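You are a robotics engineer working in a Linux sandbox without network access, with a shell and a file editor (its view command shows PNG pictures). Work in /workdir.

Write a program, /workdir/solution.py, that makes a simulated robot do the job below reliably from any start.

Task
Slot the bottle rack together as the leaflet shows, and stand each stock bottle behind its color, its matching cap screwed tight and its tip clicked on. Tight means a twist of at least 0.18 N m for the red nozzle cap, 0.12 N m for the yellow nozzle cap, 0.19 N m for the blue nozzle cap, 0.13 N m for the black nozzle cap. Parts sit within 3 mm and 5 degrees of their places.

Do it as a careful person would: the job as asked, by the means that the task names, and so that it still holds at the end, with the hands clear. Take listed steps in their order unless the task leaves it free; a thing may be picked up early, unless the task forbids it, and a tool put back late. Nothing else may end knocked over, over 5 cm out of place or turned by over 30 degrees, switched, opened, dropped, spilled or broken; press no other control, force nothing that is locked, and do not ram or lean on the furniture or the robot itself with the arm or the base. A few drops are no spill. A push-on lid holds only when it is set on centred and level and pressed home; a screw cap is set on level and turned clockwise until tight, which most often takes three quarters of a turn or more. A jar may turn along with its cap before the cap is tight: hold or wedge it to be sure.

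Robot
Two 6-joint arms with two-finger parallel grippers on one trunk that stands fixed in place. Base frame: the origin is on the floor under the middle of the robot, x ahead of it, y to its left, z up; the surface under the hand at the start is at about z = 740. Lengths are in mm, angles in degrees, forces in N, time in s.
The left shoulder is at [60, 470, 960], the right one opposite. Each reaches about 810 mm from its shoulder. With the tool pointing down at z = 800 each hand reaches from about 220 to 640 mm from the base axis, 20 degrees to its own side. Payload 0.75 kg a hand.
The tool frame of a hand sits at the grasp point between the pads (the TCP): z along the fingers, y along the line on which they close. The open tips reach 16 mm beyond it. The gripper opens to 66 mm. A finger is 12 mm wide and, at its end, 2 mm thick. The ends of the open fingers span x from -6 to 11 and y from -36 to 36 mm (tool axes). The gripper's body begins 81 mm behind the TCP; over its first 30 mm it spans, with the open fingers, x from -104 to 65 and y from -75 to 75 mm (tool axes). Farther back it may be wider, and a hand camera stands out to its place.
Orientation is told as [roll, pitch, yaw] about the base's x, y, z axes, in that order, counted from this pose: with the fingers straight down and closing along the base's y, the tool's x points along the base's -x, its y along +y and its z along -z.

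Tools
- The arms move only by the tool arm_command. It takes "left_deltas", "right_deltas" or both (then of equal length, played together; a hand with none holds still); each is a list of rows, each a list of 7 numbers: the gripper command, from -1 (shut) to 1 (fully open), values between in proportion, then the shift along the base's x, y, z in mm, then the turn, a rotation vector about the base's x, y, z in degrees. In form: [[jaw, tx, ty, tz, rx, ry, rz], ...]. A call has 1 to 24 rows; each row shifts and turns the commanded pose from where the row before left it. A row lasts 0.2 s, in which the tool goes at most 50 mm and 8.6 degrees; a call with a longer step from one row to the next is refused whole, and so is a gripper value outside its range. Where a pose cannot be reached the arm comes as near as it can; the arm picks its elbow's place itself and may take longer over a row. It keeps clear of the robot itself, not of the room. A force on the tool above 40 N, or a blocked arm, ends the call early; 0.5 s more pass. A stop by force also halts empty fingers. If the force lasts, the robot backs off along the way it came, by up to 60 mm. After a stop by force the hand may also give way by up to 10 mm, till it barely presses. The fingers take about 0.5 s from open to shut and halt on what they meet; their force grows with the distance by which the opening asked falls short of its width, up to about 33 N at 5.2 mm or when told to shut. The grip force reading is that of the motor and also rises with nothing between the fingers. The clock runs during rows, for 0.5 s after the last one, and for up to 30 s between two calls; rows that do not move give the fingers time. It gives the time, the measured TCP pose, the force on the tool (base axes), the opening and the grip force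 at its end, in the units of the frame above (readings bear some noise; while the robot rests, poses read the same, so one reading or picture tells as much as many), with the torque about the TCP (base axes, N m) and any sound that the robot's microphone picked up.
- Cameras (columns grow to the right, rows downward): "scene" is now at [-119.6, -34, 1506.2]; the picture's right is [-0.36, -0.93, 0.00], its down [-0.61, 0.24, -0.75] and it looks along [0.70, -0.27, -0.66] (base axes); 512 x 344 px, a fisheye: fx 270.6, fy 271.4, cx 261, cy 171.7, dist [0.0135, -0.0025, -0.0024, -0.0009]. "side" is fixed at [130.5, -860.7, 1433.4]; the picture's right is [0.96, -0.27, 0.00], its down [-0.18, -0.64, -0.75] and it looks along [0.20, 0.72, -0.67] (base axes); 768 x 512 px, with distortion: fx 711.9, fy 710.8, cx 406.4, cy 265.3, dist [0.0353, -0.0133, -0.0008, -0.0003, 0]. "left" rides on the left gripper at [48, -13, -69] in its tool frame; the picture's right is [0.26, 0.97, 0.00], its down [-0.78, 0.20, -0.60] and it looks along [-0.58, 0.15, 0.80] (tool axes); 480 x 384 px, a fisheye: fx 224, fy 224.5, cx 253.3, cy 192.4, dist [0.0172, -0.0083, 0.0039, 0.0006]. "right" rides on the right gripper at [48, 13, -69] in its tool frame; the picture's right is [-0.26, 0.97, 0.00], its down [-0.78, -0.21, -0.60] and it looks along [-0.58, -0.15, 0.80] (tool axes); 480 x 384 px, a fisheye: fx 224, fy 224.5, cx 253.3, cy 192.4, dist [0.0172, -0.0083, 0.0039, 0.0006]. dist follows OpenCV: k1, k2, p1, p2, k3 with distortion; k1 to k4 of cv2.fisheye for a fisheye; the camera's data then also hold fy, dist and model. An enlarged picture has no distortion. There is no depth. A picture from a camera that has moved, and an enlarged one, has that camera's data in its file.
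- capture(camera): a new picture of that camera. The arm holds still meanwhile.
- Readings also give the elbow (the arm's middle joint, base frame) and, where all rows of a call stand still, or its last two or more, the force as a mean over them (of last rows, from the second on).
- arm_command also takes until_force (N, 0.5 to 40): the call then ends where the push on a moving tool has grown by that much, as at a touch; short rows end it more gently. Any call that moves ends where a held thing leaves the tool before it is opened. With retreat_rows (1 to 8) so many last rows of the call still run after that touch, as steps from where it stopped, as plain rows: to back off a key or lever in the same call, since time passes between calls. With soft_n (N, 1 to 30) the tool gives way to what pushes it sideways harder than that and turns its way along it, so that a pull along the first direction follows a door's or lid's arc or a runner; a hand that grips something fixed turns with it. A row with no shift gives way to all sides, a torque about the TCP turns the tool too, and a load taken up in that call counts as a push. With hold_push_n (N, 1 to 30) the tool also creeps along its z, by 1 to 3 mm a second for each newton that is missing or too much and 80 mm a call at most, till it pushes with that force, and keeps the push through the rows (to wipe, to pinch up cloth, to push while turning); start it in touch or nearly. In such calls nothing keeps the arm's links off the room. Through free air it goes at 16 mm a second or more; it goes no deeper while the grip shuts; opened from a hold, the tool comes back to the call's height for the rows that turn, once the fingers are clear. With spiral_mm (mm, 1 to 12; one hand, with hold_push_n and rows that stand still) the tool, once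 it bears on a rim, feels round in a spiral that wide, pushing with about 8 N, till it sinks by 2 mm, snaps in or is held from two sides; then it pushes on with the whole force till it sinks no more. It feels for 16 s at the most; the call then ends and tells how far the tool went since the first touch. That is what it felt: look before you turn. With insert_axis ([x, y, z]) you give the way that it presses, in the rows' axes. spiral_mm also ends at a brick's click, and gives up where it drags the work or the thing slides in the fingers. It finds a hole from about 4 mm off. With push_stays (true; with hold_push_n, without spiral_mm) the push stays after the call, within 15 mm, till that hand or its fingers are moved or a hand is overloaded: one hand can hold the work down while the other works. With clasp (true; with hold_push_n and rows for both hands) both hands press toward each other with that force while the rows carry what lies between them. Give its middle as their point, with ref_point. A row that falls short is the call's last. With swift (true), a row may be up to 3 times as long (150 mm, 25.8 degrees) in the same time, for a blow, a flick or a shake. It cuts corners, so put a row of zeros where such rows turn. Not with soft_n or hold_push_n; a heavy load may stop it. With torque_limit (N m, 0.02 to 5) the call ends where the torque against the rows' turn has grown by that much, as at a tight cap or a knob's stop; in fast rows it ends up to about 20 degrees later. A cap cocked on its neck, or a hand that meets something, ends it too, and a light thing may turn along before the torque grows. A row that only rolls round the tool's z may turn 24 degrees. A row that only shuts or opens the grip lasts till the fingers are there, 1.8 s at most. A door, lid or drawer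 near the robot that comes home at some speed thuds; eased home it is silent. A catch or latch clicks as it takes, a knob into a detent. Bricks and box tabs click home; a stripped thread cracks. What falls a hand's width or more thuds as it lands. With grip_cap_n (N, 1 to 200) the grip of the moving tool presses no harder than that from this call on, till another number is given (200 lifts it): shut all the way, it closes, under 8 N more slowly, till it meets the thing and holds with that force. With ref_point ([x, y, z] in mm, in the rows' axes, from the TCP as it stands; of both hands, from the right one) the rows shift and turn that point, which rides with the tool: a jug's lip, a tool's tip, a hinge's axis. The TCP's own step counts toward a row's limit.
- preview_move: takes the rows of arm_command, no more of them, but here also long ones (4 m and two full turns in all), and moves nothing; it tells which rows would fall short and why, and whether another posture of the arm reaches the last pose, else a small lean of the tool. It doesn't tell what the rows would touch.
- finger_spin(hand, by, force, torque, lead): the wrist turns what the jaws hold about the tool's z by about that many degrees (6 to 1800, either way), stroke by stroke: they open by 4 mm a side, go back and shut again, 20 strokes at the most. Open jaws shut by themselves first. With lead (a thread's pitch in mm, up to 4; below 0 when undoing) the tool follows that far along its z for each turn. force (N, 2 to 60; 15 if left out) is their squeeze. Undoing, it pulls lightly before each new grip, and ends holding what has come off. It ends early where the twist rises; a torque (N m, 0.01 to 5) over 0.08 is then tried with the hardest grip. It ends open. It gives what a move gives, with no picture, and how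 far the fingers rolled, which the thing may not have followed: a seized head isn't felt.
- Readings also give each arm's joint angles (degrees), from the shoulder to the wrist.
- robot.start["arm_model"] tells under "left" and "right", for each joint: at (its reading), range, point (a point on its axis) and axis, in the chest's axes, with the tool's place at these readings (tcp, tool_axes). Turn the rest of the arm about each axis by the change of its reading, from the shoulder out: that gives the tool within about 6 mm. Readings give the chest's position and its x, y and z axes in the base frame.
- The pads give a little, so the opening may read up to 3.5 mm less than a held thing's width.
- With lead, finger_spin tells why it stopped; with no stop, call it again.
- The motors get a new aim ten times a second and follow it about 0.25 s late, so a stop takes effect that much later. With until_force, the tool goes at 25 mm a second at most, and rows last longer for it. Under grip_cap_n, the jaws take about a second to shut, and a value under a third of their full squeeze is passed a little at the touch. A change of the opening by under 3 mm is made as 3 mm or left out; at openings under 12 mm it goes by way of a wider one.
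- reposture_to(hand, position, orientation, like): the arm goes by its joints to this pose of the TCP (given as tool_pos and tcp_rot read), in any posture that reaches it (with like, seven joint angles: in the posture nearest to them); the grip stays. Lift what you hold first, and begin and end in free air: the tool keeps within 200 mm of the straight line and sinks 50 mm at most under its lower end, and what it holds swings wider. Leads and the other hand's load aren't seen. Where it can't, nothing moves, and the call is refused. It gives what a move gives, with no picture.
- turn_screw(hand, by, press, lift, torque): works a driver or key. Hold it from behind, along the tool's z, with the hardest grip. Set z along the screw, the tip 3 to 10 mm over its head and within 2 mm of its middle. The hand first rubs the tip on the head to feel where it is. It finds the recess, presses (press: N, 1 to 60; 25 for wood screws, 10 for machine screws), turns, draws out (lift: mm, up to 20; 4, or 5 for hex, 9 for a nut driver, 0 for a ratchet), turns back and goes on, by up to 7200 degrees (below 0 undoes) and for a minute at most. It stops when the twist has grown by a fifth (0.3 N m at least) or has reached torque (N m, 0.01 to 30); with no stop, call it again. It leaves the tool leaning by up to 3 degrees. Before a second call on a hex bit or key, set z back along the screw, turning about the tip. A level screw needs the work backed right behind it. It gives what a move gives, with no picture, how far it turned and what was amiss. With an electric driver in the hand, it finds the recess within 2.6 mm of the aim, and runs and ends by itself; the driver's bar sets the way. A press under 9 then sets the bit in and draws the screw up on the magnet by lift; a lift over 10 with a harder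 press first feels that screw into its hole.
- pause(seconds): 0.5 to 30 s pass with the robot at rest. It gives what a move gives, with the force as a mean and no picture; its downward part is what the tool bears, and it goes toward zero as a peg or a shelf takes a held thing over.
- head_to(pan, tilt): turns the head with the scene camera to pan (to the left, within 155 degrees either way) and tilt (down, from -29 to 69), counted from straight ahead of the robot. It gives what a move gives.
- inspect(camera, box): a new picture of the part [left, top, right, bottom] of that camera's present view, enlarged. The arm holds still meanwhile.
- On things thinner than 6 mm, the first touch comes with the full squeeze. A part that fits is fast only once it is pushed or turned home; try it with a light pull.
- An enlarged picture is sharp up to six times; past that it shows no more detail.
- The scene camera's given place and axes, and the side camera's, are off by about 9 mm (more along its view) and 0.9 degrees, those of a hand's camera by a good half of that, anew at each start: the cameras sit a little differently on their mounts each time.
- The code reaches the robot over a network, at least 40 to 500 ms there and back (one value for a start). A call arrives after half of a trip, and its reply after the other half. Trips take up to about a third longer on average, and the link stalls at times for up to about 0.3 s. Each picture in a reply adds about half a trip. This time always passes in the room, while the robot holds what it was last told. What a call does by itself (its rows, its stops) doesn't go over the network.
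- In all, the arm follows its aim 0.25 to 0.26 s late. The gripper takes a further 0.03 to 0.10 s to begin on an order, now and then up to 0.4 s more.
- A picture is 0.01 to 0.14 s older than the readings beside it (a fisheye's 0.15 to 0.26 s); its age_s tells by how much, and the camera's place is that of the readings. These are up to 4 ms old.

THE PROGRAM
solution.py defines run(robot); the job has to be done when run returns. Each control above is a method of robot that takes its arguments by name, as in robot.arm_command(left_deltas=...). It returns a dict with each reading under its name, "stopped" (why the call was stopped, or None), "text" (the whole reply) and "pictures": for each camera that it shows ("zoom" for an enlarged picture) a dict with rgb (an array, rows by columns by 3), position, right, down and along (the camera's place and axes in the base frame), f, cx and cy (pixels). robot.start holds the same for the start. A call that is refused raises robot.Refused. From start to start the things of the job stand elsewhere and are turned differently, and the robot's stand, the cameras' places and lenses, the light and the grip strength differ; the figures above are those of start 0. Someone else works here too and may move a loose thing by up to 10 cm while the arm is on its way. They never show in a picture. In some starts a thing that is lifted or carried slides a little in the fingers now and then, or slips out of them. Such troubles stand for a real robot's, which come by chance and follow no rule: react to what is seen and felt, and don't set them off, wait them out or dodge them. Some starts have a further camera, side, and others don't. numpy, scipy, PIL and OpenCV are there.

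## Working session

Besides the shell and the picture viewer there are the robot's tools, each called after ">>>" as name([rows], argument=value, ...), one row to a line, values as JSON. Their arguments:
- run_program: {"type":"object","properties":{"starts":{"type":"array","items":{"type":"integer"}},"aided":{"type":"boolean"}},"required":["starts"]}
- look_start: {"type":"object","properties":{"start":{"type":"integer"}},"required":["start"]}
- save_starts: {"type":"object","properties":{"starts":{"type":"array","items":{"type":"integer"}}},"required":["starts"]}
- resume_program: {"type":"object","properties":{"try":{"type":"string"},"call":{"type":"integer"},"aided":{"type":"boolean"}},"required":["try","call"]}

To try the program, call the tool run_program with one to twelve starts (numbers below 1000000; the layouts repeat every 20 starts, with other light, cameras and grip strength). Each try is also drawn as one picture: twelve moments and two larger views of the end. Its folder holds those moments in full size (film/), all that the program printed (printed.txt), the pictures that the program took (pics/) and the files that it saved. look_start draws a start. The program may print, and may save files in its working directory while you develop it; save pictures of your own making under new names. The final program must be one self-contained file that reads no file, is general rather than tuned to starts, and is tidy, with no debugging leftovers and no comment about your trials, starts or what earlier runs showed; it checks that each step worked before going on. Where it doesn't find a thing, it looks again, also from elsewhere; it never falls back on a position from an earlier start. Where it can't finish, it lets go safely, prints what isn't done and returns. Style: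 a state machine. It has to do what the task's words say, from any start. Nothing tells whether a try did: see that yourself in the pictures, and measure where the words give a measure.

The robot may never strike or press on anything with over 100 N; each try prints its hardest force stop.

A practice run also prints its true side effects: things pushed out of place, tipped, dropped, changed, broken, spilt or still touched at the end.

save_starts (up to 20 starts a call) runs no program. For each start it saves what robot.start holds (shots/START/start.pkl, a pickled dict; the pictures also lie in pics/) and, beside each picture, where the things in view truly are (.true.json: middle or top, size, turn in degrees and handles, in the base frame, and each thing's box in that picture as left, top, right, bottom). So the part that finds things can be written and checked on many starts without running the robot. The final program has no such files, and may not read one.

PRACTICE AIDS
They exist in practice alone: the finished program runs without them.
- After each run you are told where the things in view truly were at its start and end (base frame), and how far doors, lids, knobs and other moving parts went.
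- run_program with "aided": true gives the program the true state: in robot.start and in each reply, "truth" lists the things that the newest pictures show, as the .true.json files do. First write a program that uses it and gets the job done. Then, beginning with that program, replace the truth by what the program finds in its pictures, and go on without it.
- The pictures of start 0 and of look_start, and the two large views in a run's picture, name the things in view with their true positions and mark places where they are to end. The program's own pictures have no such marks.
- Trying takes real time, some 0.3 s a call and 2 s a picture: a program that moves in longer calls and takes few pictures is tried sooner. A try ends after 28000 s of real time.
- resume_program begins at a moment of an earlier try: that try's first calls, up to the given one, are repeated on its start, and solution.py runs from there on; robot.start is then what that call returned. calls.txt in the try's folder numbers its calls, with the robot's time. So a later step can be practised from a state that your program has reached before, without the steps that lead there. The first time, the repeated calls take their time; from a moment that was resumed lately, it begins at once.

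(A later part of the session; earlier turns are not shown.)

```bash
cd /workdir; cat src/f_scene.py src/g_plan.py
```

```text
HEAD_SPAN = (170, -560), (780, 760)
PLATFORM_FRONT, PLATFORM_TOP, SHOULDERS, SHOULDER_RADIUS = 172.0, 848.0, vec(60, 470), 70.0
GRIP_SPREAD, SLID_SPREAD = vec(1.0, 0.3, 1.0, 0.5, 1.5, 0.5), vec(4, 0.4, 5, 1, 10, 1)
SEAT_SPREAD = {"divider": vec(1, 1, 3, 1.5, 1.5, 1), "rail": vec(1, 1, 3, 1.5, 1.5, 1), "bottle": vec(1.5, 1.5, 0.7, 0.7, 0.7, 0.1),
               "cap": vec(0.7, 0.7, 3, 3, 3, 0.1), "tip": vec(0.5, 0.5, 3, 3, 3, 0.1)}


def convincing(body):
    return body.seen >= 12 and body.agreement > 0.5


class Scene:
    """The parts of the job and the table that they stand on."""

    def __init__(self):
        self.base, self.rail = Thing("base", None, BASE), Thing("rail", None, RAIL)
        self.dividers = [Thing("divider", None, DIVIDER) for _ in STATIONS]
        self.bottles, self.caps, self.tips = ({colour: Thing(kind, colour, shapes[colour]) for colour in COLORS}
                                              for kind, shapes in (("bottle", BOTTLE), ("cap", CAP), ("tip", TIP)))
        self.things = [self.base, *self.dividers, self.rail, *self.bottles.values(), *self.caps.values(), *self.tips.values()]
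        self.table = None

    @property
    def known(self):
        return [thing for thing in self.things if thing.known]

    def bodies(self, apart=()):
        """A body for each thing that can move by itself or is listed, with what it carries."""
        units = [thing for thing in self.known if thing.host is None or thing.kind == "bottle" or thing in apart]
        return {thing: Body(thing.parts(units), thing.T) for thing in units}

    def clearance(self, balls, without=()):
        """The least gap from the balls to the table, and that to everything else."""
        centres, radii = balls[:, :3], balls[:, 3]
        platform = box_gap((centres[:, ::2] - (PLATFORM_FRONT, PLATFORM_TOP))[None])
        shoulder = np.hypot(centres[:, 0] - SHOULDERS[0], np.abs(centres[:, 1]) - SHOULDERS[1]) - SHOULDER_RADIUS
        gap = (np.minimum.reduce([self.table.before_leaflet(centres), platform, shoulder]) - radii).min()
        for thing in self.known:
            if thing not in without:
                near = np.linalg.norm(centres - thing.middle, axis=1) - radii < thing.shape.radius + min(gap, 40)
                if near.any():
                    gap = min(gap, (thing.shape.gap(apply(inv(thing.T), centres[near])) - radii[near]).min())
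        return (centres[:, 2] - radii - self.table.floor(centres)).min(), gap

    def spot(self, view, camera, things, centres, reach, least, others=(), rests=slice(None)):
        """Looks in one view for things of one shape around the centres; those found come to rest there."""
        first = things[0]
        spots = spots_around(np.mean(centres, 0), np.ptp(centres, axis=0)[:2] / 2 + reach, first)
        if np.isscalar(reach):
            spots = spots[np.linalg.norm(spots[:, None] - np.array(centres)[:, :2], axis=2).min(1) < reach]
        spots = np.c_[spots, np.full(len(spots), TABLE_TOP if first.kind == "base" else MAT_TOP)]
        if self.table is not None and first.kind != "base":
            spots[:, 2] = self.table.floor(spots)
            spots = spots[self.table.before_leaflet(spots) > 0]
        found = find(view, camera, first, spots, [*self.bodies().values(), *others], first.rests()[rests], len(things))
        note("spot", first.name, [(round(v, 2), T[:3, 3].round().tolist(), round(T[2, 2])) for v, T in found])  # dev
        for thing, (verdict, T) in zip(things, found):
            if verdict > least:
                thing.rest(T)
        return all(thing.known for thing in things)

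    def look(self, arm, *targets, shift=2.5):
        """Measures the targets, what carries them and the thing in the hand, all as the hand sees them.
        Returns those of them that the picture does not bear out."""
        view = arm.picture()
        expected, tool = arm.camera(view), arm.tool()
        chain = list(dict.fromkeys(thing for target in targets for thing in target.lineage))
        for thing in chain:
            if thing.host is None:
                thing.own = levelled(thing.own, thing.resting)
        doubt = self.joint_doubt(chain, shift)

        def attempt(starts, grip, spread, wide=False):
            units = self.bodies(chain)
            free = [units.pop(thing) for thing in chain]
            anchors = [expected] + [body.T for body in free]
            for body, T in zip(free, starts):
                body.T, body.spread = T, np.ones(6)
            joint = doubt
            if arm.held:
                free.append(Body(arm.held.parts(), tool @ grip, np.ones(6), rides=True))
                anchors.append(free[-1].T)
                joint = block_diag(doubt, covariance(spread, tool[:3, :3], tool[:3, :3] @ (grip[:3, 3] - PAD)))
            bodies = free + [body for thing, body in units.items() if in_sight(view, expected, thing.T, thing.shape, 450)] + [arm.fingers()]
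            if wide:
                groups = [(range(len(chain)), covariance(footing_spread(8, 4)))] if chain else []
                for group, wander in groups + ([([len(chain)], joint[-6:, -6:])] if arm.held else []):
                    pivot = bodies[group[0]].T[:3, 3]
                    step, _ = search(view, expected, patches(view, expected, bodies, group), pivot, wander)
                    for k in group:
                        anchors[k + 1] = bodies[k].T = nudged(bodies[k].T, step, pivot)
            else:
                anchors[1:len(chain) + 1] = starts
            camera, _ = refine([view], expected, bodies, joint, (10, 6, 4, 2.5), anchors)
            return camera, bodies, free

        fits = [attempt([thing.T for thing in chain], arm.grip, GRIP_SPREAD)]
        if len(chain) == 1:
            fits += [attempt([T], arm.grip, GRIP_SPREAD) for T in chain[0].lookalikes()]
        camera, bodies, free = max(fits, key=lambda fit: matched(fit[2]))
        if any(body.agreement < 0.7 for body in free if body.seen):
            fits.append(attempt([body.T for body in free[:len(chain)]] if convincing(free[0]) else [thing.T for thing in chain],
                                arm.grip, SLID_SPREAD, wide=True))
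            if matched(fits[-1][2]) > matched(free) + 8:
                camera, bodies, free = fits[-1]
        seen(self, arm, view, camera, expected, bodies, chain, free, fits)  # dev
        for thing, body in zip(chain, free):
            if convincing(body) or any(convincing(b) for t, b in zip(chain, free) if thing in t.lineage):
                thing.put(expected @ inv(camera) @ body.T)
        if arm.held and convincing(free[-1]):
            arm.grip = arm.eye() @ inv(camera) @ free[-1].T
        return [thing for thing, body in zip(chain + [arm.held], free) if not convincing(body)]

    @staticmethod
    def joint_doubt(chain, shift):
        """The covariance of the camera and of things that move along with what carries them."""
        spreads = [covariance(SEAT_SPREAD[thing.kind] if thing.host else footing_spread(shift, shift / 2)) for thing in chain]
        links = np.eye(6 * len(chain))
        for (i, thing), (j, host) in itertools.product(enumerate(chain), repeat=2):
            if host in thing.lineage[:-1]:
                links[6 * i:6 * i + 6, 6 * j:6 * j + 6] = np.eye(6)
                links[6 * i:6 * i + 3, 6 * j + 3:6 * j + 6] = np.radians(np.cross(np.eye(3), thing.T[:3, 3] - host.T[:3, 3])).T
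        return block_diag(2 * CAMERA_SLACK, links @ block_diag(*spreads) @ links.T) if chain else 2 * CAMERA_SLACK

    def confirm(self, arm, target, shift=2.5):
        if target in self.look(arm, target, shift=shift):
            raise Lost(target)


# ---------------------------------------------------------------- planning

PAD = vec(FINGER_MIDDLE, 0, 8)
# How far above its place a thing is first brought.
ENTRY = {"base": 12.0, "divider": 75.0, "rail": 75.0, "bottle": 68.0, "cap": 30.0, "tip": 32.0}
# Where round things are held: height, how far from the fingers' ends, width there, and a cost.
WAISTS = {"bottle": [(74, 11, 46.8, 0), (100, 5.5, 26.0, 5)], "cap": [(7.5, 5, 32.4, 0)], "tip": [(12, 6, 12.5, 0)]}
AROUND, APART = 18.0, 12.0
Grip = collections.namedtuple("Grip", "cost T width")
Plan = collections.namedtuple("Plan", "cost arm grip width spin goal")


def hand_balls(T, opening):
    """The hand's balls at the tool pose T, the more generous the farther from the fingers' ends."""
    beads = hand_beads(round(opening))
    return np.c_[apply(T, beads[:, :3]), beads[:, 3] + 0.05 * (FINGER_END - beads[:, 2])]


def load_balls(T, shape):
    points = apply(T, shape.points[::max(1, len(shape.points) // 150)])
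    return np.c_[points, np.zeros(len(points))]


def pinch(point, R, depth):
    """The pose, in the tool's frame, of a thing whose `point` lies between the pads, `depth` from their ends."""
    return inv(pose(point, R) @ pose((-FINGER_MIDDLE, 0, depth - FINGER_END)))


def grips(thing):
    """The ways to hold a thing."""
    if thing.round:
        leans = (0, 15, 25, 32, 40) if thing.stands else (0, 20, 35, 45, 50, 55, 60, 70, 90)
        return [Grip(cost + 0.12 * abs(lean) + 2 * (lean < 0), pinch((0, 0, height), tool_rotation(0, lean), depth), width)
                for height, depth, width, cost in WAISTS[thing.kind] for lean in sorted({*leans, *(-lean for lean in leans)})]
    places = {"base": [(x, HALF_SPAN, RACK_TOP - 8, 0.06 * abs(x)) for x in (-85.5, -28.5, 28.5, 85.5)],
              "divider": [(11, 0, DIVIDER_HEIGHT - 5, 0)],
              "rail": [(x, 0, RAIL_HEIGHT - 8, 0) for x in (-26, 26)]}[thing.kind]
    return [Grip(cost + 0.4 * abs(lean), pinch(point, tool_rotation(yaw, lean), 12), 6.0)
            for *point, cost in places for yaw in (0, 180) for lean in (0, -12, 12, -24, 24)]


def spins(thing, T):
    """The turns about its own axis after which a thing at T can be taken with level jaws."""
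    if not thing.round:
        return [np.eye(4)]
    if T[2, 2] > 0.99:
        return [pose(R=rot_z(angle)) for angle in range(0, 360, 15)]
    return [pose(R=rot_z(heading(T[2, :2]) + angle)) for angle in (0, 180)]


class Planner:
    """Chooses grasps, places and paths that the arms can manage without touching anything."""

    def __init__(self, scene):
        self.scene = scene

    def awkwardness(self, arm, T, rise, opening, without=()):
        """A cost for coming down by `rise` to the tool pose T."""
        q = arm.solve(T)
        cost = max(arm.strain(q), arm.strain(arm.solve(shifted(T, UP * rise), q)) / 2) if arm.strain(q) < math.inf else math.inf
        if cost < math.inf:
            floor, gap = self.scene.clearance(hand_balls(T, opening), without)
            cost = cost + 1.5 * max(0, 6 - gap) if min(floor, gap) > 0.3 else math.inf
        return cost

    def off_the_floor(self, T, grip):
        """The grip on a thing at T, moved up until the fingers' ends are clear of what it rests on."""
        tool = T @ inv(grip)
        ends = apply(tool, [(x, 0, FINGER_END) for x in (-1, 9)])
        return inv(shifted(tool, UP * max(0, self.scene.table.floor(T[:3, 3]) + 2 - ends[:, 2].min()))) @ T

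    def grasp(self, thing, goals, arms):
        """The cheapest way for one of the arms to take the thing and bring it to one of the goals, or None."""
        best = None
        for arm, (cost, nominal, width) in itertools.product(arms, sorted(grips(thing), key=lambda grip: grip.cost)):
            if best is not None and cost > best.cost:
                continue
            takes = []
            for spin in spins(thing, thing.T):
                grip = self.off_the_floor(thing.T @ spin, nominal)
                takes.append((self.awkwardness(arm, thing.T @ spin @ inv(grip), 45, width + AROUND), grip, spin))
            taking, grip, spin = min(takes, key=lambda item: item[0])
            if taking < math.inf:
                placing, goal = self.placing(arm, thing, grip, width, goals)
                if cost + taking + placing < (best.cost if best else math.inf):
                    best = Plan(cost + taking + placing, arm, grip, width, spin, goal)
        return best

    def placing(self, arm, thing, grip, width, goals):
        """The cost and pose of the handiest goal for a thing held with that grip."""
        choices = [goal @ spin for goal in goals for spin in spins(thing, goal)]
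        return min(((self.awkwardness(arm, T @ inv(grip), ENTRY[thing.kind], width + APART, [thing]), T) for T in choices),
                   key=lambda item: item[0])

    def gap_at(self, arm, q):
        T = arm.tool(q)
        balls = hand_balls(T, max(arm.read("opening"), (arm.jaw + 1) * FULL_OPENING / 2))
        if arm.held:
            balls = np.vstack([balls, load_balls(T @ arm.grip, arm.held.shape)])
        return min(self.scene.clearance(balls))

    def raised(self, arm, q, height):
        """Joint angles with the tool lifted to that height, drawn toward the shoulder if need be."""
        T = arm.tool(q)
        if T[2, 3] > height - 5:
            return q
        inward = unit((arm.chain.shoulder - T[:3, 3]) * (1, 1, 0))
        for pull in range(0, 200, 15):
            higher = arm.solve(shifted(T, UP * (height - T[2, 3]) + pull * inward), q)
            if arm.strain(higher) < math.inf:
                return higher
        return q - (0, math.degrees((height - T[2, 3]) / 500), 0, 0, 0, 0)

    def travel(self, arm, T):
        """Takes the tool to T by the joints, as high over the things as it has to."""
        start, end = arm.q, arm.solve(T)
        if end is None:
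            raise Trouble(f"the {arm.name} arm can't reach {T[:3, 3].round()}")
        needed = min(22.0, self.gap_at(arm, start) - 1.5, self.gap_at(arm, end) - 1.5)
        low = min(arm.tool()[2, 3], T[2, 3])
        for height in low + np.arange(0, 330, 30):
            corners = [start, self.raised(arm, start, height), self.raised(arm, end, height), end]
            if all(self.passable(arm, a, b, needed) for a, b in zip(corners, corners[1:])):
                path = [q for before, q in zip(corners, corners[1:]) if np.abs(q - before).max() > 0.01 for _ in range(2)]
                return arm.follow(path or [end])
        raise Trouble(f"the {arm.name} arm finds no free way to {T[:3, 3].round()}")

    def passable(self, arm, first, last, needed):
        """Whether the way keeps that far from things, and farther away from its ends."""
        length = np.abs((last - first) * (10, 10, 8, 4, 4, 2.5)).max()
        return all(self.gap_at(arm, first + (last - first) * share) > needed for share in np.arange(1, int(length / 20) + 1) * 20 / (length + 1e-9))

    def vantage(self, arm, point, distance, spin=0.0, lean=0.0, toward=0.0):
        """A free tool pose from which the hand's camera looks down on the point, or None."""
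        bearing = heading(point - arm.chain.shoulder)
        for further, reach in itertools.product((0, 40), (0, 15, -15, 30)):
            R = rot_z(bearing) @ rot_y(-reach) @ rot_z(toward) @ rot_y(-lean) @ rot_z(spin - toward) @ DOWN
            T = pose(point - 30 * R[:, 0] - (distance + further) * R[:, 2], R)
            if arm.strain(arm.solve(T)) < 20 and min(self.scene.clearance(hand_balls(T, FULL_OPENING))) > 25:
                return T
        return None

    def rack_costs(self, x, y, yaw, left, right):
        """How badly the rack would stand at these places: the left arm has to reach straight down on all
        of it from the rail's side, the right one has to reach its cells, and it needs bare table."""
        def spots(local):
            flat = (x + 1j * y)[..., None] + np.exp(1j * np.radians(yaw))[..., None] * (np.array(local) @ (1, 1j))
            return np.stack([flat.real, flat.imag, np.full(flat.shape, TABLE_TOP)], -1)

        def farthest(local, arm):
            return np.linalg.norm((spots(local) - arm.chain.shoulder)[..., :2], axis=-1).max(-1)

        table, cells = self.scene.table, [(x, 0) for x in CELLS.values()]
        room = table.room(spots([(x, y) for x in np.linspace(-132, 132, 7) for y in (-48, 0, 48)])).min(-1)
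        ahead = table.before_leaflet(spots([(x, 0) for x in STATIONS])).min(-1)
        outward = np.degrees(np.arctan2(y - left.chain.shoulder[1], x - left.chain.shoulder[0]))
        askew = np.abs(wrap(yaw + 90 - outward))
        return (0.3 * np.maximum(0, farthest(cells, right) - 600) + 1.5 * np.maximum(0, farthest(cells, right) - 700)
                + 1.0 * np.maximum(0, farthest([(x, 0) for x in STATIONS], left) - 550)
                + 3.0 * np.maximum(0, farthest(cells, left) - 555) + 0.4 * askew
                + 2.0 * np.maximum(0, 14 - room) + 200 * (room < 1) + 1.0 * np.maximum(0, 95 - ahead))

    def rack_places(self, left, right):
        """Poses for the rack's base with their costs, best first."""
        x, y, yaw = np.meshgrid(np.arange(260.0, 640, 10), np.arange(-120.0, 320, 10), np.arange(0.0, 360, 7.5))
        costs = self.rack_costs(x, y, yaw, left, right)
        places = []
        for k in np.argsort(costs, axis=None)[:3000]:
            T = pose((x.flat[k], y.flat[k], TABLE_TOP), rot_z(yaw.flat[k]))
            if all(np.linalg.norm(deviation(T, U) * (1, 1, 1, 2, 2, 2)) > 28 for _, U in places):
                places.append((costs.flat[k], T))
            if len(places) == 16:
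                break
        return places

    def sweep(self, start, end):
        """Poses by which the base, lifted a little, gets from start to end clear of the other things; or None."""
        base = self.scene.base
        turning = wrap(heading(end[:3, 0]) - heading(start[:3, 0]))
        middle = (start[:3, 3] + end[:3, 3]) / 2
        riders = [thing for thing in self.scene.known if base in thing.lineage]
        for detour in [(0, 0)] + [(r * math.cos(a), r * math.sin(a)) for r in (30, 60) for a in np.arange(8) * math.pi / 4]:
            poses = [pose(start[:3, 3] * (1 - s) ** 2 + (middle + 2 * vec(*detour, 0)) * 2 * s * (1 - s) + end[:3, 3] * s ** 2 + UP * ENTRY["base"],
                          rot_z(turning * s) @ start[:3, :3]) for s in np.linspace(0, 1, 13)]
            gaps = [self.scene.clearance(load_balls(T, BASE), riders)[1] for T in poses]
            if min(gaps) > min(15, gaps[0] - 2, gaps[-1] - 2):
                return poses
        return None
```

```bash
cd /workdir; cat src/h_skills.py
```

```text
# ---------------------------------------------------------------- handling

PRESS = 3.5
LOOSE_CAP, TIGHT_CAP, TIP_SEAT = BOTTLE_HEIGHT - 7.0, BOTTLE_HEIGHT - 11.0, 18.5
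TIGHT = {"red": 0.18, "yellow": 0.12, "blue": 0.19, "black": 0.13}


class Fitting:
    """Guides the thing in an arm's hand relative to its seat on a host. Offsets are along the seat's
    axes; it tilts about the point `pivot` along the seat's x."""

    def __init__(self, scene, arm, host, seat, pivot=0.0):
        self.scene, self.arm, self.host = scene, arm, host
        self.seat, self.pivot = seat, pose((pivot, 0, 0))

    def tool(self, height, along=0.0, across=0.0, roll=0.0, pitch=0.0, yaw=0.0):
        offset = pose((along, across, height), rot_z(yaw) @ rot_y(pitch) @ rot_x(roll))
        return self.host.T @ self.seat @ self.pivot @ offset @ inv(self.pivot) @ inv(self.arm.grip)

    @property
    def offset(self):
        return deviation(inv(self.host.T @ self.seat @ self.pivot) @ self.arm.load @ self.pivot, np.eye(4))

    @property
    def height(self):
        return self.offset[2]

    def go(self, height, pace=5.0, touching=False, **offsets):
        self.arm.move(self.tool(height, **offsets), pace=pace, touching=touching)
        note("  go", round(height, 1), *(f"{k[:2]}{v:.1f}" for k, v in offsets.items()), self.offset.round(1), self.arm.read("force"))  # dev

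    def look(self):
        doubted = self.scene.look(self.arm, self.host)
        if self.host in doubted:
            raise Lost(self.host)
        return not doubted

    def hover(self, height, within=0.5, **offsets):
        """Lines the thing up at that height, by sight."""
        for _ in range(3):
            self.go(height, **offsets)
            aim = self.tool(height, **offsets)
            self.look()
            if np.linalg.norm(deviation(self.tool(height, **offsets), aim)) < 3:
                break
        self.arm.settle(self.tool(height, **offsets), within, (self.arm.grip @ self.pivot)[:3, 3])

    def feel(self, level, steps):
        """Bears lightly on an edge at that level and goes through the offsets until the thing drops past it."""
        self.go(level - PRESS, 2.5, True, **steps[0])
        for offsets in steps:
            if self.height < level - 4.2:
                return True
            self.go(self.height - PRESS, 1.0, True, **offsets)
        return self.height < level - 4.2


class Hands:
    """What the arms can do with the parts."""

    def __init__(self, link, scene):
        self.link, self.scene, self.planner = link, scene, Planner(scene)
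        self.left, self.right = self.arms = Arm(link, "left"), Arm(link, "right")

    @staticmethod
    def parking(arm):
        side = math.copysign(1, arm.chain.shoulder[1])
        return pose(arm.chain.shoulder + (140, 290 * side, 140), tool_rotation(40 * side))

    def park(self, arm):
        if np.linalg.norm(arm.tool()[:3, 3] - self.parking(arm)[:3, 3]) > 40:
            self.planner.travel(arm, self.parking(arm))

    def travel(self, arm, T):
        self.park(self.right if arm is self.left else self.left)
        self.planner.travel(arm, T)

    def nearest(self, point):
        return min(self.arms, key=lambda arm: np.linalg.norm(point - arm.chain.shoulder))

    def examine(self, thing):
        """Takes a close look from above, to tell how a thing stands or lies."""
        arm, middle = self.nearest(thing.middle), thing.middle
        for spin in (0, 70, -70, 140, -140):
            T = self.planner.vantage(arm, middle, 55 + 0.8 * thing.shape.radius, spin)
            if T is not None:
                arm.jaw = 1.0
                self.travel(arm, T)
                view = arm.picture()
                thing.forget()
                if self.scene.spot(view, arm.camera(view), [thing], [middle], 22 + 0.2 * thing.shape.radius, 0.45, [arm.fingers()]):
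                    self.scene.confirm(arm, thing)
                    return
        raise Lost(thing)

    def take(self, thing, plan):
        """Takes hold of the thing and lifts it free. Returns False if it lies too far off for the plan."""
        arm, planned = plan.arm, thing.T

        def tool(height):
            return shifted(thing.T @ plan.spin @ inv(plan.grip), UP * height)

        arm.jaw = jaw_for(plan.width + AROUND)
        self.travel(arm, tool(65 if thing.kind == "bottle" else 45))
        self.scene.confirm(arm, thing, shift=4)
        if np.linalg.norm(deviation(thing.T, planned)) > 12:
            return False
        arm.move(tool(14), pace=12)
        self.scene.confirm(arm, thing, shift=1.5)
        arm.move(tool(0), pace=7)
        arm.settle(tool(0), 0.6, PAD)
        between = inv(arm.tool()) @ thing.T @ plan.spin
        self.shut(arm, thing, plan.width)
        thing.forget()
        arm.held, arm.grip = thing, nudged(plan.grip, np.r_[(apply(between, apply(inv(plan.grip), PAD)) - PAD) * (1, 0, 1), 0, 0, 0], PAD)
        arm.move(shifted(arm.tool(), UP * (12 if thing.kind == "base" else 18)), pace=4)
        if thing.kind != "base":
            arm.move(shifted(arm.tool(), UP * 30), pace=15)
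        return True

    @staticmethod
    def shut(arm, thing, width):
        arm.width = width
        arm.set_opening(0)
        note("  shut", thing.name, arm.read("opening"), arm.read("grip_force"))  # dev
        if not -4 < arm.read("opening") - width < 2:
            raise Trouble(f"the fingers did not close on the {thing.name}")

    @staticmethod
    def let_go(arm, rise):
        arm.relax()
        arm.set_opening(arm.width + APART)
        arm.held = None
        arm.move(shifted(arm.tool(), UP * 20), pace=7)
        arm.move(shifted(arm.tool(), UP * (rise - 20)), pace=20)

    def set_down(self, arm, T):
        """Lowers the thing in the hand to the pose T on the table and leaves it there."""
        thing = arm.held
        arm.move(shifted(T, UP * 5) @ inv(arm.grip), pace=10)
        arm.move(shifted(T, -UP * 1.5) @ inv(arm.grip), pace=2.5, touching=True)
        thing.rest(levelled(arm.load, T))
        self.let_go(arm, 55)
        self.scene.confirm(arm, thing, shift=4)

    def carry_base(self, arm, way):
        arm.move(*[T @ inv(arm.grip) for T in way[1:]], pace=20)
        self.set_down(arm, shifted(way[-1], -UP * ENTRY["base"]))

    def approach(self, arm, host, seat, height, pivot=0.0, **offsets):
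        """Brings the thing in the hand over its seat, turned as suits the arm."""
        thing = arm.held
        cost, goal = self.planner.placing(arm, thing, arm.grip, arm.width, [host.T @ seat])
        if cost == math.inf:
            raise Trouble(f"the {thing.name} can't be brought to its place as it is held")
        fitting = Fitting(self.scene, arm, host, inv(host.T) @ goal, pivot)
        self.travel(arm, fitting.tool(height, **offsets))
        fitting.look()
        return fitting

    def slot_in(self, arm, seat):
        """Halves a divider into the wall, or the rail into the dividers: a tilted edge is swept
        across the slots till it drops in, then slid along them till the notches meet."""
        divider = arm.held.kind == "divider"
        top, notch, groove, pivot = (53.0, 27.3, 3.0, HALF_SPAN) if divider else (50.0, 22.0, 0.0, 0.0)
        fit = self.approach(arm, self.scene.base, seat, top + 28, pivot, along=-3)
        side = min((1, -1), key=lambda s: arm.strain(arm.solve(fit.tool(top, roll=6 * s))))
        for attempt in range(4):
            fit.hover(top + 7, 1.0, along=-3, across=1.5 * side, roll=6 * side)
            if fit.feel(top, [dict(along=-3, across=side * y, roll=6 * side) for y in np.arange(1.5, -10, -1.5)]):
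                break
        else:
            raise Trouble(f"the {arm.held.name} does not enter its slot")
        fit.go(fit.height - 1, 4, along=-3)
        for attempt in range(6):
            way = 1 if divider or attempt % 2 == 0 else -1
            start, pitch = (-2.5, -5.0) if divider else (-1.0 * way, 0.0)
            fit.go(notch + 8, 5, True, along=start, pitch=pitch)
            fit.look()
            fit.go(notch + 3, 3, True, along=start, pitch=pitch)
            if fit.feel(notch, [dict(along=start + way * x, pitch=pitch) for x in np.arange(0, 9 if divider else 16, 1.5)]):
                break
        else:
            raise Trouble(f"the notches of the {arm.held.name} do not meet")
        fit.go(fit.height - 1, 4)
        fit.look()
        fit.go(groove + 3, 4, True)
        for yaw in (0, 0, 2, -2, 3, -3, 0):
            fit.go(min(fit.height, 0) - PRESS, 2.5, True, yaw=yaw)
            if fit.height < 1.0 and yaw == 0:
                break
        self.leave_on(fit, seat, 55)

    def leave_on(self, fit, seat, rise):
        fit.arm.held.mount(fit.host, seat)
        self.let_go(fit.arm, rise)

    def lower_into(self, arm, host, seat, mouth, within):
        """Lowers a round thing into or onto its host, whose mouth is that far above the seat."""
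        fit = self.approach(arm, host, seat, mouth + 22)
        for attempt in range(5):
            fit.hover(mouth + 5, within)
            nudge = dict(zip(("along", "across"), 1.2 * within * attempt * rot_z(120 * attempt)[:2, 0]))
            fit.go(mouth - 7, 2.5, True, **nudge)
            if fit.height < mouth - 4:
                fit.go(-2.5, 5, True)
                return fit
        raise Trouble(f"the {arm.held.name} does not go into its place")

    def stand_in(self, arm, seat):
        self.leave_on(self.lower_into(arm, self.scene.base, seat, RACK_TOP - FLOOR_TOP, 0.7), seat, 62)

    def cap(self, arm, bottle, seat):
        self.leave_on(self.lower_into(arm, bottle, seat, BOTTLE_HEIGHT - LOOSE_CAP, 0.5), seat, 45)

    def click_on(self, arm, cap, seat):
        fit = self.lower_into(arm, cap, seat, CAP_HEIGHT - TIP_SEAT, 0.4)
        q = arm.q
        for force in (8, 14, 20, 26, 32):
            arm.send([arm.bearing(q, force)] * 3)
            note("  press", force, fit.offset.round(1), arm.read("force"))  # dev
        self.leave_on(fit, seat, 40)

    def screw(self, arm, cap):
        """Turns a cap down about the wrist's own axis, bearing on it so that its bottle stays put."""
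        clockwise = arm.chain.side * np.eye(6)[5]
        bearing = heading(cap.T[:3, 3] - arm.chain.shoulder)

        def tool(height, yaw):
            return pose(cap.T[:3, 3] + UP * (FINGER_END + 0.5 + height), tool_rotation(bearing + yaw))

        arm.jaw = jaw_for(44)
        self.travel(arm, tool(48, 130))
        for stroke in range(3):
            self.scene.confirm(arm, cap)
            arm.move(tool(16, 130), pace=12)
            self.scene.confirm(arm, cap, shift=1)
            arm.move(tool(0, 130), pace=6)
            arm.settle(tool(0, 130), 0.5, PAD * (0, 0, 1))
            self.shut(arm, cap, 32.4)
            q, z = arm.q, arm.tool()[2, 3]
            for angle in range(0, 281, 20):
                arm.send([arm.bearing(q + angle * clockwise, 20)] * 4)
                note("  turn", stroke, angle, round(arm.tool()[2, 3] - z, 1), round((arm.aim - arm.q) @ clockwise, 1), arm.read("ft_torque")[2], arm.read("force"), arm.read("opening"))  # dev
                if abs(arm.read("ft_torque")[2]) > {"red": 0.45, "yellow": 0.35, "blue": 0.6, "black": 0.8}[cap.colour]:
                    stroke = 9
                    break
            arm.relax()
            arm.set_opening(44)
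            arm.move(shifted(arm.tool(), UP * 16), pace=6)
            if stroke == 9:
                break
            arm.follow([arm.q + (q - arm.q) * clockwise ** 2] * 2)
        arm.move(shifted(arm.tool(), UP * 25), pace=12)
        self.scene.confirm(arm, cap)
        note("  cap at", cap.seat[:3, 3].round(1), cap.seat[:2, 2].round(3))  # dev
```

```bash
cd /workdir; cat src/i_job.py exp/dev.py; cat build.py
```

```text
# ---------------------------------------------------------------- the job

State = enum.Enum("State", "SURVEY CHOOSE FIND EXAMINE SHIFT_RACK TAKE FIT CHECK SCREW INSPECT RECOVER FINISH DONE")
Step = collections.namedtuple("Step", "title parts host seat")
MOST_TRIES, MOST_TROUBLES = 7, 30


class Job:
    """The state machine. Each state is a method that returns the next state."""

    def __init__(self, robot):
        self.link, self.scene = Link(robot), Scene()
        self.hands, self.head = Hands(self.link, self.scene), Head(self.link)
        self.planner = self.hands.planner
        self.step = self.part = self.arm = self.trouble = None
        self.doubtful = set(self.scene.tips.values())
        self.tries, self.troubles, self.rack_moves = collections.Counter(), 0, 0

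    def run(self, state=State.SURVEY):
        while state is not State.DONE:
            checkpoint(self, state)  # dev
            try:
                state = getattr(self, state.name.lower())()
            except Trouble as trouble:
                print(f"Trouble: {trouble}")
                self.trouble, self.troubles = trouble, self.troubles + 1
                state = State.DONE if state is State.FINISH else State.RECOVER if self.troubles < MOST_TROUBLES else State.FINISH

    def open_steps(self):
        """What is still to do, in the leaflet's order; the cells far from the right arm come first."""
        scene, base = self.scene, self.scene.base
        colours = sorted(COLORS, key=lambda c: -np.linalg.norm(apply(base.T, (CELLS[c], 0, 0)) - self.hands.right.chain.shoulder))
        taken = [thing.seat[0, 3] for thing in scene.dividers if thing.fast]
        spare = [thing for thing in scene.dividers if not thing.fast]
        steps = [Step(f"slot in divider {k}", spare, base, pose((x, 0, GROOVE_FLOOR), rot_z(90)))
                 for k, x in enumerate(STATIONS, 1) if x not in taken]
        steps += [Step("slot in the rail", [scene.rail], base, pose((0, -HALF_SPAN, FLOOR_TOP)))] * (not scene.rail.fast)
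        steps += [Step(f"stand the {c} bottle in the rack", [scene.bottles[c]], base, pose((CELLS[c], 0, FLOOR_TOP)))
                  for c in colours if not scene.bottles[c].fast]
        steps += [Step(f"set the {c} cap on", [scene.caps[c]], scene.bottles[c], pose((0, 0, LOOSE_CAP)))
                  for c in colours if scene.caps[c].host is None]
        steps += [Step(f"screw the {c} cap tight", [scene.caps[c]], scene.bottles[c], None) for c in colours if not scene.caps[c].fast]
        return steps + [Step(f"click the {c} tip on", [scene.tips[c]], scene.caps[c], pose((0, 0, TIP_SEAT)))
                        for c in colours if not scene.tips[c].fast]

    def survey(self):
        """Finds the parts from the head, and calibrates head and arms against them."""
        scene, head = self.scene, self.head
        for arm in self.hands.arms:
            arm.repost(self.hands.parking(arm))
        view = head.panorama(*HEAD_SPAN)
        for thing in 2 * [scene.base, scene.rail, *scene.bottles.values()]:
            if not thing.known:
                scene.spot(view, view.T, [thing], HEAD_SPAN, (0, 0), 0.5 if thing.round else 0.35, rests=slice(1))
        if not scene.base.known:
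            raise Trouble("the rack's base is not to be seen")
        scene.table = Table(view, view.T, scene.known)
        scene.spot(view, view.T, scene.dividers, *self.region([scene.rail], 300), 0.4, rests=slice(1))
        scene.table = Table(view, view.T, scene.known)
        for cap in scene.caps.values():
            scene.spot(view, view.T, [cap], *self.region(scene.bottles.values(), 280), 0.5, rests=slice(1))
        marks = scene.known
        survey = Survey([head, *self.hands.arms], marks)
        survey.absorb(head, view, marks)
        for arm, near in ((self.hands.right, scene.caps.values()), (self.hands.left, scene.dividers)):
            self.calibrate(survey, arm, marks, [thing for thing in near if thing.known] or [scene.base])
        for thing in marks:
            thing.rest(thing.own)
        scene.table = Table(view, head.camera(view), marks)
        for tip in scene.tips.values():
            scene.spot(view, head.camera(view), [tip], *self.region(scene.caps.values(), 170), 0.48)
        return State.CHOOSE

    @staticmethod
    def region(things, reach):
        centres = [thing.middle for thing in things if thing.known]
        return (centres, reach) if centres else (HEAD_SPAN, (0, 0))

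    def calibrate(self, survey, arm, marks, near):
        """Shows the arm's camera the things from several sides."""
        seated, good = False, 0
        sides = [(0, 0, 0), (-110, 0, 0), (0, 25, 60), (0, 25, -60), (100, 0, 0)]
        views = [(near, side) for side in sides] + [([self.scene.base], side) for side in sides]
        for k, (things, side) in enumerate(views):
            T = self.planner.vantage(arm, np.mean([thing.middle for thing in things], 0), 130, *side)
            if T is None or (good >= 6 and k > len(sides)):
                continue
            self.hands.travel(arm, T)
            view = arm.picture()
            seated = seated or survey.seat_camera(arm, view)
            good += bool(survey.absorb(arm, view, marks, 380))
            note("calibrate", arm.name, k, seated, good, arm.error.round(1), np.sqrt(np.diag(survey.P))[survey.blocks[arm]][:6].round(2))  # dev
        if good < 3:
            raise Trouble(f"the {arm.name} hand's camera could not be calibrated")

    def choose(self):
        scene = self.scene
        if not scene.base.known:
            self.part = scene.base
            return State.FIND
        steps = self.open_steps()
        if not steps:
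            return State.INSPECT
        self.step = steps[0]
        if self.rack_moves < 4 and not scene.rail.fast and self.rack_cost() > self.planner.rack_places(*self.hands.arms)[0][0] + 22:
            return State.SHIFT_RACK
        self.tries[self.step.title] += 1
        if self.tries[self.step.title] > MOST_TRIES:
            return State.FINISH
        place = self.step.host.T[:3, 3] if self.step.seat is None else (self.step.host.T @ self.step.seat)[:3, 3]
        self.part = min(self.step.parts, key=lambda part: np.linalg.norm(part.middle - place) if part.known else math.inf)
        if not self.part.known:
            return State.FIND
        return State.SCREW if self.step.seat is None else State.EXAMINE if self.part in self.doubtful else State.TAKE

    def examine(self):
        self.hands.examine(self.part)
        self.doubtful.discard(self.part)
        return State.CHOOSE if self.part is self.scene.base else State.TAKE

    def rack_cost(self):
        T = self.scene.base.T
        return float(self.planner.rack_costs(T[0, 3:], T[1, 3:], vec(heading(T[:3, 0])), *self.hands.arms)[0])

    def shift_rack(self):
        """Moves the base to where both arms can work on it."""
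        base, options = self.scene.base, []
        for cost, goal in self.planner.rack_places(*self.hands.arms):
            if options and cost > min(option[0] for option in options):
                break
            plan = self.planner.grasp(base, [goal], self.hands.arms)
            if plan and self.planner.sweep(base.T, goal):
                options.append((cost + 0.3 * plan.cost + 0.06 * abs(wrap(heading(goal[:3, 0]) - heading(base.T[:3, 0]))), plan))
        self.rack_moves += 1
        if options:
            plan = min(options, key=lambda option: option[0])[1]
            self.arm, self.part = plan.arm, base
            note("rack", plan.arm.name, plan.goal[:3, 3], heading(plan.goal[:3, 0]), plan.cost, min(o[0] for o in options), self.rack_cost())  # dev
            way = self.planner.sweep(base.T, plan.goal)
            if self.hands.take(base, plan):
                self.hands.carry_base(plan.arm, way)
        return State.CHOOSE

    def take(self):
        plan = self.planner.grasp(self.part, [self.step.host.T @ self.step.seat], self.hands.arms)
        if plan is None:
            raise Trouble(f"there is no way to take the {self.part.name} to its place")
        self.arm = plan.arm
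        note("plan", self.part.name, plan.arm.name, round(plan.cost, 1), plan.arm.solve(self.part.T @ plan.spin @ inv(plan.grip)).round(), plan.arm.solve(plan.goal @ inv(plan.grip)).round(), round(angle_between(plan.grip[:3, 2], -UP)))  # dev
        return State.FIT if self.hands.take(self.part, plan) else State.CHOOSE

    def fit(self):
        hands, arm, (_, _, host, seat) = self.hands, self.arm, self.step
        if self.part.kind == "bottle":
            hands.stand_in(arm, seat)
        elif self.part.kind == "cap":
            hands.cap(arm, host, seat)
        elif self.part.kind == "tip":
            hands.click_on(arm, host, seat)
        else:
            hands.slot_in(arm, seat)
        return State.CHECK

    def check(self):
        """Looks whether the part just left really sits in its place."""
        part, seat = self.part, self.step.seat
        self.scene.confirm(self.arm, part)
        miss, tilt = part.seat[:3, 3] - seat[:3, 3], angle_between(part.seat[:3, 2], UP)
        note("check", part.name, miss.round(1), round(tilt, 1))  # dev
        if np.abs(miss).max() > {"divider": 2.0, "rail": 2.0}.get(part.kind, 4.0) or tilt > (8 if part.round else 3):
            part.rest(part.T)
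            raise Trouble(f"the {part.name} does not sit in its place")
        part.fast = part.kind != "cap"
        part.seat = pose(part.seat[:3, 3] * (1, 1, 0) + seat[:3, 3] * UP) if part.kind == "bottle" else seat
        return State.CHOOSE

    def screw(self):
        self.arm = self.hands.left
        self.hands.screw(self.arm, self.part)
        self.part.fast = True
        return State.CHOOSE

    def find(self):
        """Looks for the missing part near where it was, then from the head, then all over the table."""
        part, scene = self.part, self.scene
        around = [] if part.last_seen is None else [(part.last_seen, spin) for spin in (0, 90, -90)]
        grid = [(vec(x, y, 0), 0) for y in (-330, -130, 70, 270, 470) for x in (290, 480)]
        grid.sort(key=lambda item: np.linalg.norm(item[0] - np.mean([t.middle for t in scene.known if t.kind == part.kind] or [scene.base.last_seen * UP if not scene.base.known else scene.base.middle], 0)))
        for centre, spin in around + [(None, 0)] + grid:
            if centre is None:
                for arm in self.hands.arms:
                    self.hands.park(arm)
                view = self.head.panorama(*HEAD_SPAN)
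                scene.spot(view, self.head.camera(view), [part], HEAD_SPAN, (0, 0), 0.6)
            else:
                centre = vec(centre[0], centre[1], MAT_TOP)
                arm = self.hands.nearest(centre)
                T = self.planner.vantage(arm, centre, 190, spin)
                if T is not None:
                    arm.jaw = 1.0
                    self.hands.travel(arm, T)
                    view = arm.picture()
                    scene.spot(view, arm.camera(view), [part], [centre], 190, 0.55, [arm.fingers()])
            if part.known:
                return State.EXAMINE
        print(f"The {part.name} is nowhere to be found.")
        return State.FINISH

    def recover(self):
        """Gets the hand clear and the picture of things right after a trouble."""
        if self.scene.table is None:
            return State.SURVEY if self.troubles < 3 else State.FINISH
        if isinstance(self.trouble, Lost):
            self.trouble.thing.lineage[0 if self.trouble.thing is not self.part else -1].forget()
        for arm in self.hands.arms:
            if arm.held and arm.read("opening") < 2:
                arm.held.last_seen, arm.held = arm.load[:3, 3], None
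            if arm is self.arm:
                if not arm.held:
                    arm.set_opening(max(arm.read("opening") + 10, 24))
                higher = self.planner.raised(arm, arm.q, min(arm.tool()[2, 3] + 70, 980))
                arm.move(arm.tool(higher), pace=12)
                arm.repost(arm.tool())
            if arm.held:
                self.tries[self.step.title] += 1
                return State.FIT if self.tries[self.step.title] <= MOST_TRIES and self.step.host.known and arm.held.kind != "base" else State.FINISH
        return State.CHOOSE

    def inspect(self):
        return State.FINISH

    def finish(self):
        for step in self.open_steps() if self.scene.base.known else [Step("anything", None, None, None)]:
            print(f"Not done: {step.title}")
        for arm in self.hands.arms:
            if not arm.held and self.scene.table is not None:
                self.hands.park(arm)
        return State.DONE


def run(robot):
    return develop(robot)  # dev
    Job(robot).run()


import pickle, time, io, base64, zlib, traceback
np.set_printoptions(precision=2, suppress=True, linewidth=220)
DEV = dict(calls=0, n=0, clock=0, log=None, resume=None, stop=None, sounds=[])
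def note(*a):
    if DEV['log'] is None: DEV['log'] = open('log.txt', 'w')
    print('[%d %.0f]' % (DEV['calls'], DEV['clock']), *a, file=DEV['log'], flush=True)
def heard(link, control, reply):
    DEV['calls'] += 1; DEV['clock'] = reply.get('clock', DEV['clock'])
    extra = {k: v for k, v in reply.items() if not k.startswith(('left', 'right', 'chest', 'head', 'clock', 'text', 'pictures', 'truth')) and v}
    if extra: note('   REPLY', control, extra)
    lines = [l for l in reply.get('text', '').split('\n') if any(w in l.lower() for w in ('click', 'thud', 'crack', 'sound', 'heard', 'short'))]
    if lines: note('   TEXT', lines)
def dev_overlay(view, camera, bodies, k=2):
    im = cv2.resize(view.rgb[:, :, ::-1], None, fx=k, fy=k, interpolation=cv2.INTER_CUBIC)
    for i, b in enumerate(bodies):
        if b.spread is None: continue
        e = visible_edges(view, camera, bodies, i)
        if not len(e['local']): continue
        uv = view.project(apply(inv(camera) @ b.T, e['local']))
        sc, pl = edge_evidence(view, uv, e, 3); ok = ((sc > 0.1) & (abs(pl) < 1.5)).any(1)
        for (u, v), o in zip((uv + .5) * k - .5, ok): cv2.circle(im, (int(round(u)), int(round(v))), 1, (0, 255, 0) if o else (255, 0, 255), -1)
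    return im
def seen(scene, arm, view, camera, expected, bodies, chain, free, fits):
    s = ' | '.join('%s %.2f/%d %s' % (t.name, b.agreement, b.seen, deviation(expected @ inv(camera) @ b.T, t.T).round(1)) for t, b in zip(chain, free))
    if arm.held: s += ' | HELD %.2f/%d %s' % (free[-1].agreement, free[-1].seen, deviation(arm.eye() @ inv(camera) @ free[-1].T, arm.grip).round(1))
    note('  look', s, [round(matched(f[2])) for f in fits])
    cv2.imwrite('o%04d.jpg' % DEV['calls'], dev_overlay(view, camera, bodies), [cv2.IMWRITE_JPEG_QUALITY, 85])
def plain(job):
    T = job.scene.things; ix = lambda t: None if t is None else T.index(t)
    things = [dict(own=t.own, resting=t.resting, host=ix(t.host), seat=t.seat, last_seen=t.last_seen, fast=t.fast) for t in T]
    arms = [dict({k: v for k, v in a.__dict__.items() if k not in ('link', 'chain', 'held')}, held=ix(a.held)) for a in job.hands.arms]
    tb = job.scene.table
    return dict(things=things, arms=arms, head=(job.head.error, job.head.cast), table=tb and (np.packbits(tb.bare), tb.bare.shape, tb.far), part=ix(job.part),
                arm=job.arm and job.arm.name, step=job.step and (job.step.title, [ix(p) for p in job.step.parts], ix(job.step.host), job.step.seat),
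                rack_moves=job.rack_moves, doubtful=[ix(t) for t in job.doubtful], calls=DEV['calls'], start=DEV['start'])
def restore(job, d):
    T = job.scene.things; th = lambda i: None if i is None else T[i]
    for t, s in zip(T, d['things']):
        t.__dict__.update(s); t.host = th(s['host'])
        if t.host: t.host.riders.append(t)
    for a, s in zip(job.hands.arms, d['arms']): a.__dict__.update(s); a.held = th(s['held'])
    job.head.error, job.head.cast = d['head']
    if d['table']:
        tb = job.scene.table = Table.__new__(Table); bits, shape, tb.far = d['table']
        tb.bare = np.unpackbits(bits)[:shape[0] * shape[1]].reshape(shape) > 0
        tb.space = tb.CELL * (cv2.distanceTransform(np.pad(tb.bare, 1).astype(np.uint8), cv2.DIST_L2, 5)[1:-1, 1:-1] - 0.5)
    job.part = th(d['part']); job.arm = d['arm'] and getattr(job.hands, d['arm']); job.rack_moves = d['rack_moves']; job.doubtful = {T[i] for i in d['doubtful']}
    if d['step']: job.step = Step(d['step'][0], [T[i] for i in d['step'][1]], th(d['step'][2]), d['step'][3])
    DEV['calls'] = d['calls']
class Enough(Exception): pass
def checkpoint(job, state):
    note('STATE', state.name, job.step.title if job.step and state.name != 'CHOOSE' else '', job.trouble if state.name == 'RECOVER' else '')
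    if state.name != 'RECOVER': pickle.dump((state.name, plain(job)), open('state_%04d.pkl' % DEV['calls'], 'wb'))
    if DEV['stop'] and DEV['stop'](job, state): raise Enough
def slim(start):
    out = {k: v for k, v in start.items() if k not in ('truth', 'pictures', 'text')}
    out['pictures'] = {k: dict(p, rgb=p['rgb'][::8, ::8].copy()) for k, p in start['pictures'].items() if k != 'side'}
    return out
def develop(robot):
    state = State.SURVEY
    if DEV['resume']:
        class Proxy:
            def __getattr__(s, k): return getattr(robot, k)
        here = np.r_[robot.start['left_tool_pos'], robot.start['right_tool_pos']]
        name, d = pickle.loads(zlib.decompress(base64.b64decode(DEV['resume'])))
        p = Proxy(); p.start = DEV['start'] = d['start']; job = Job(p); job.link.reading = robot.start; restore(job, d); state = State[name]
    else:
        DEV['start'] = slim(robot.start); job = Job(robot)
    try: job.run(state)
    except Enough: pass
    except Exception: note(traceback.format_exc()); print(traceback.format_exc()[-600:])
    note('END')
#!/usr/bin/env python3
"""build.py final | dev [stop-expression] [state.pkl]"""
import sys,glob,base64,zlib,re
src=''.join(open(f).read() for f in sorted(glob.glob('/workdir/src/[a-y]_*.py')))
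if sys.argv[1]=='final':
    out=''.join(l for l in src.splitlines(True) if not l.rstrip().endswith('# dev'))
else:
    out=src+open('/workdir/exp/dev.py').read()
    if len(sys.argv)>2 and sys.argv[2]: out+="DEV['stop']=lambda job,state: %s\n"%sys.argv[2]
    if len(sys.argv)>3: out+="DEV['resume']=%r\n"%base64.b64encode(zlib.compress(open(sys.argv[3],'rb').read())).decode()
compile(out,'solution.py','exec'); open('/workdir/solution.py','w').write(out); print(len(out.splitlines()),'lines')
```

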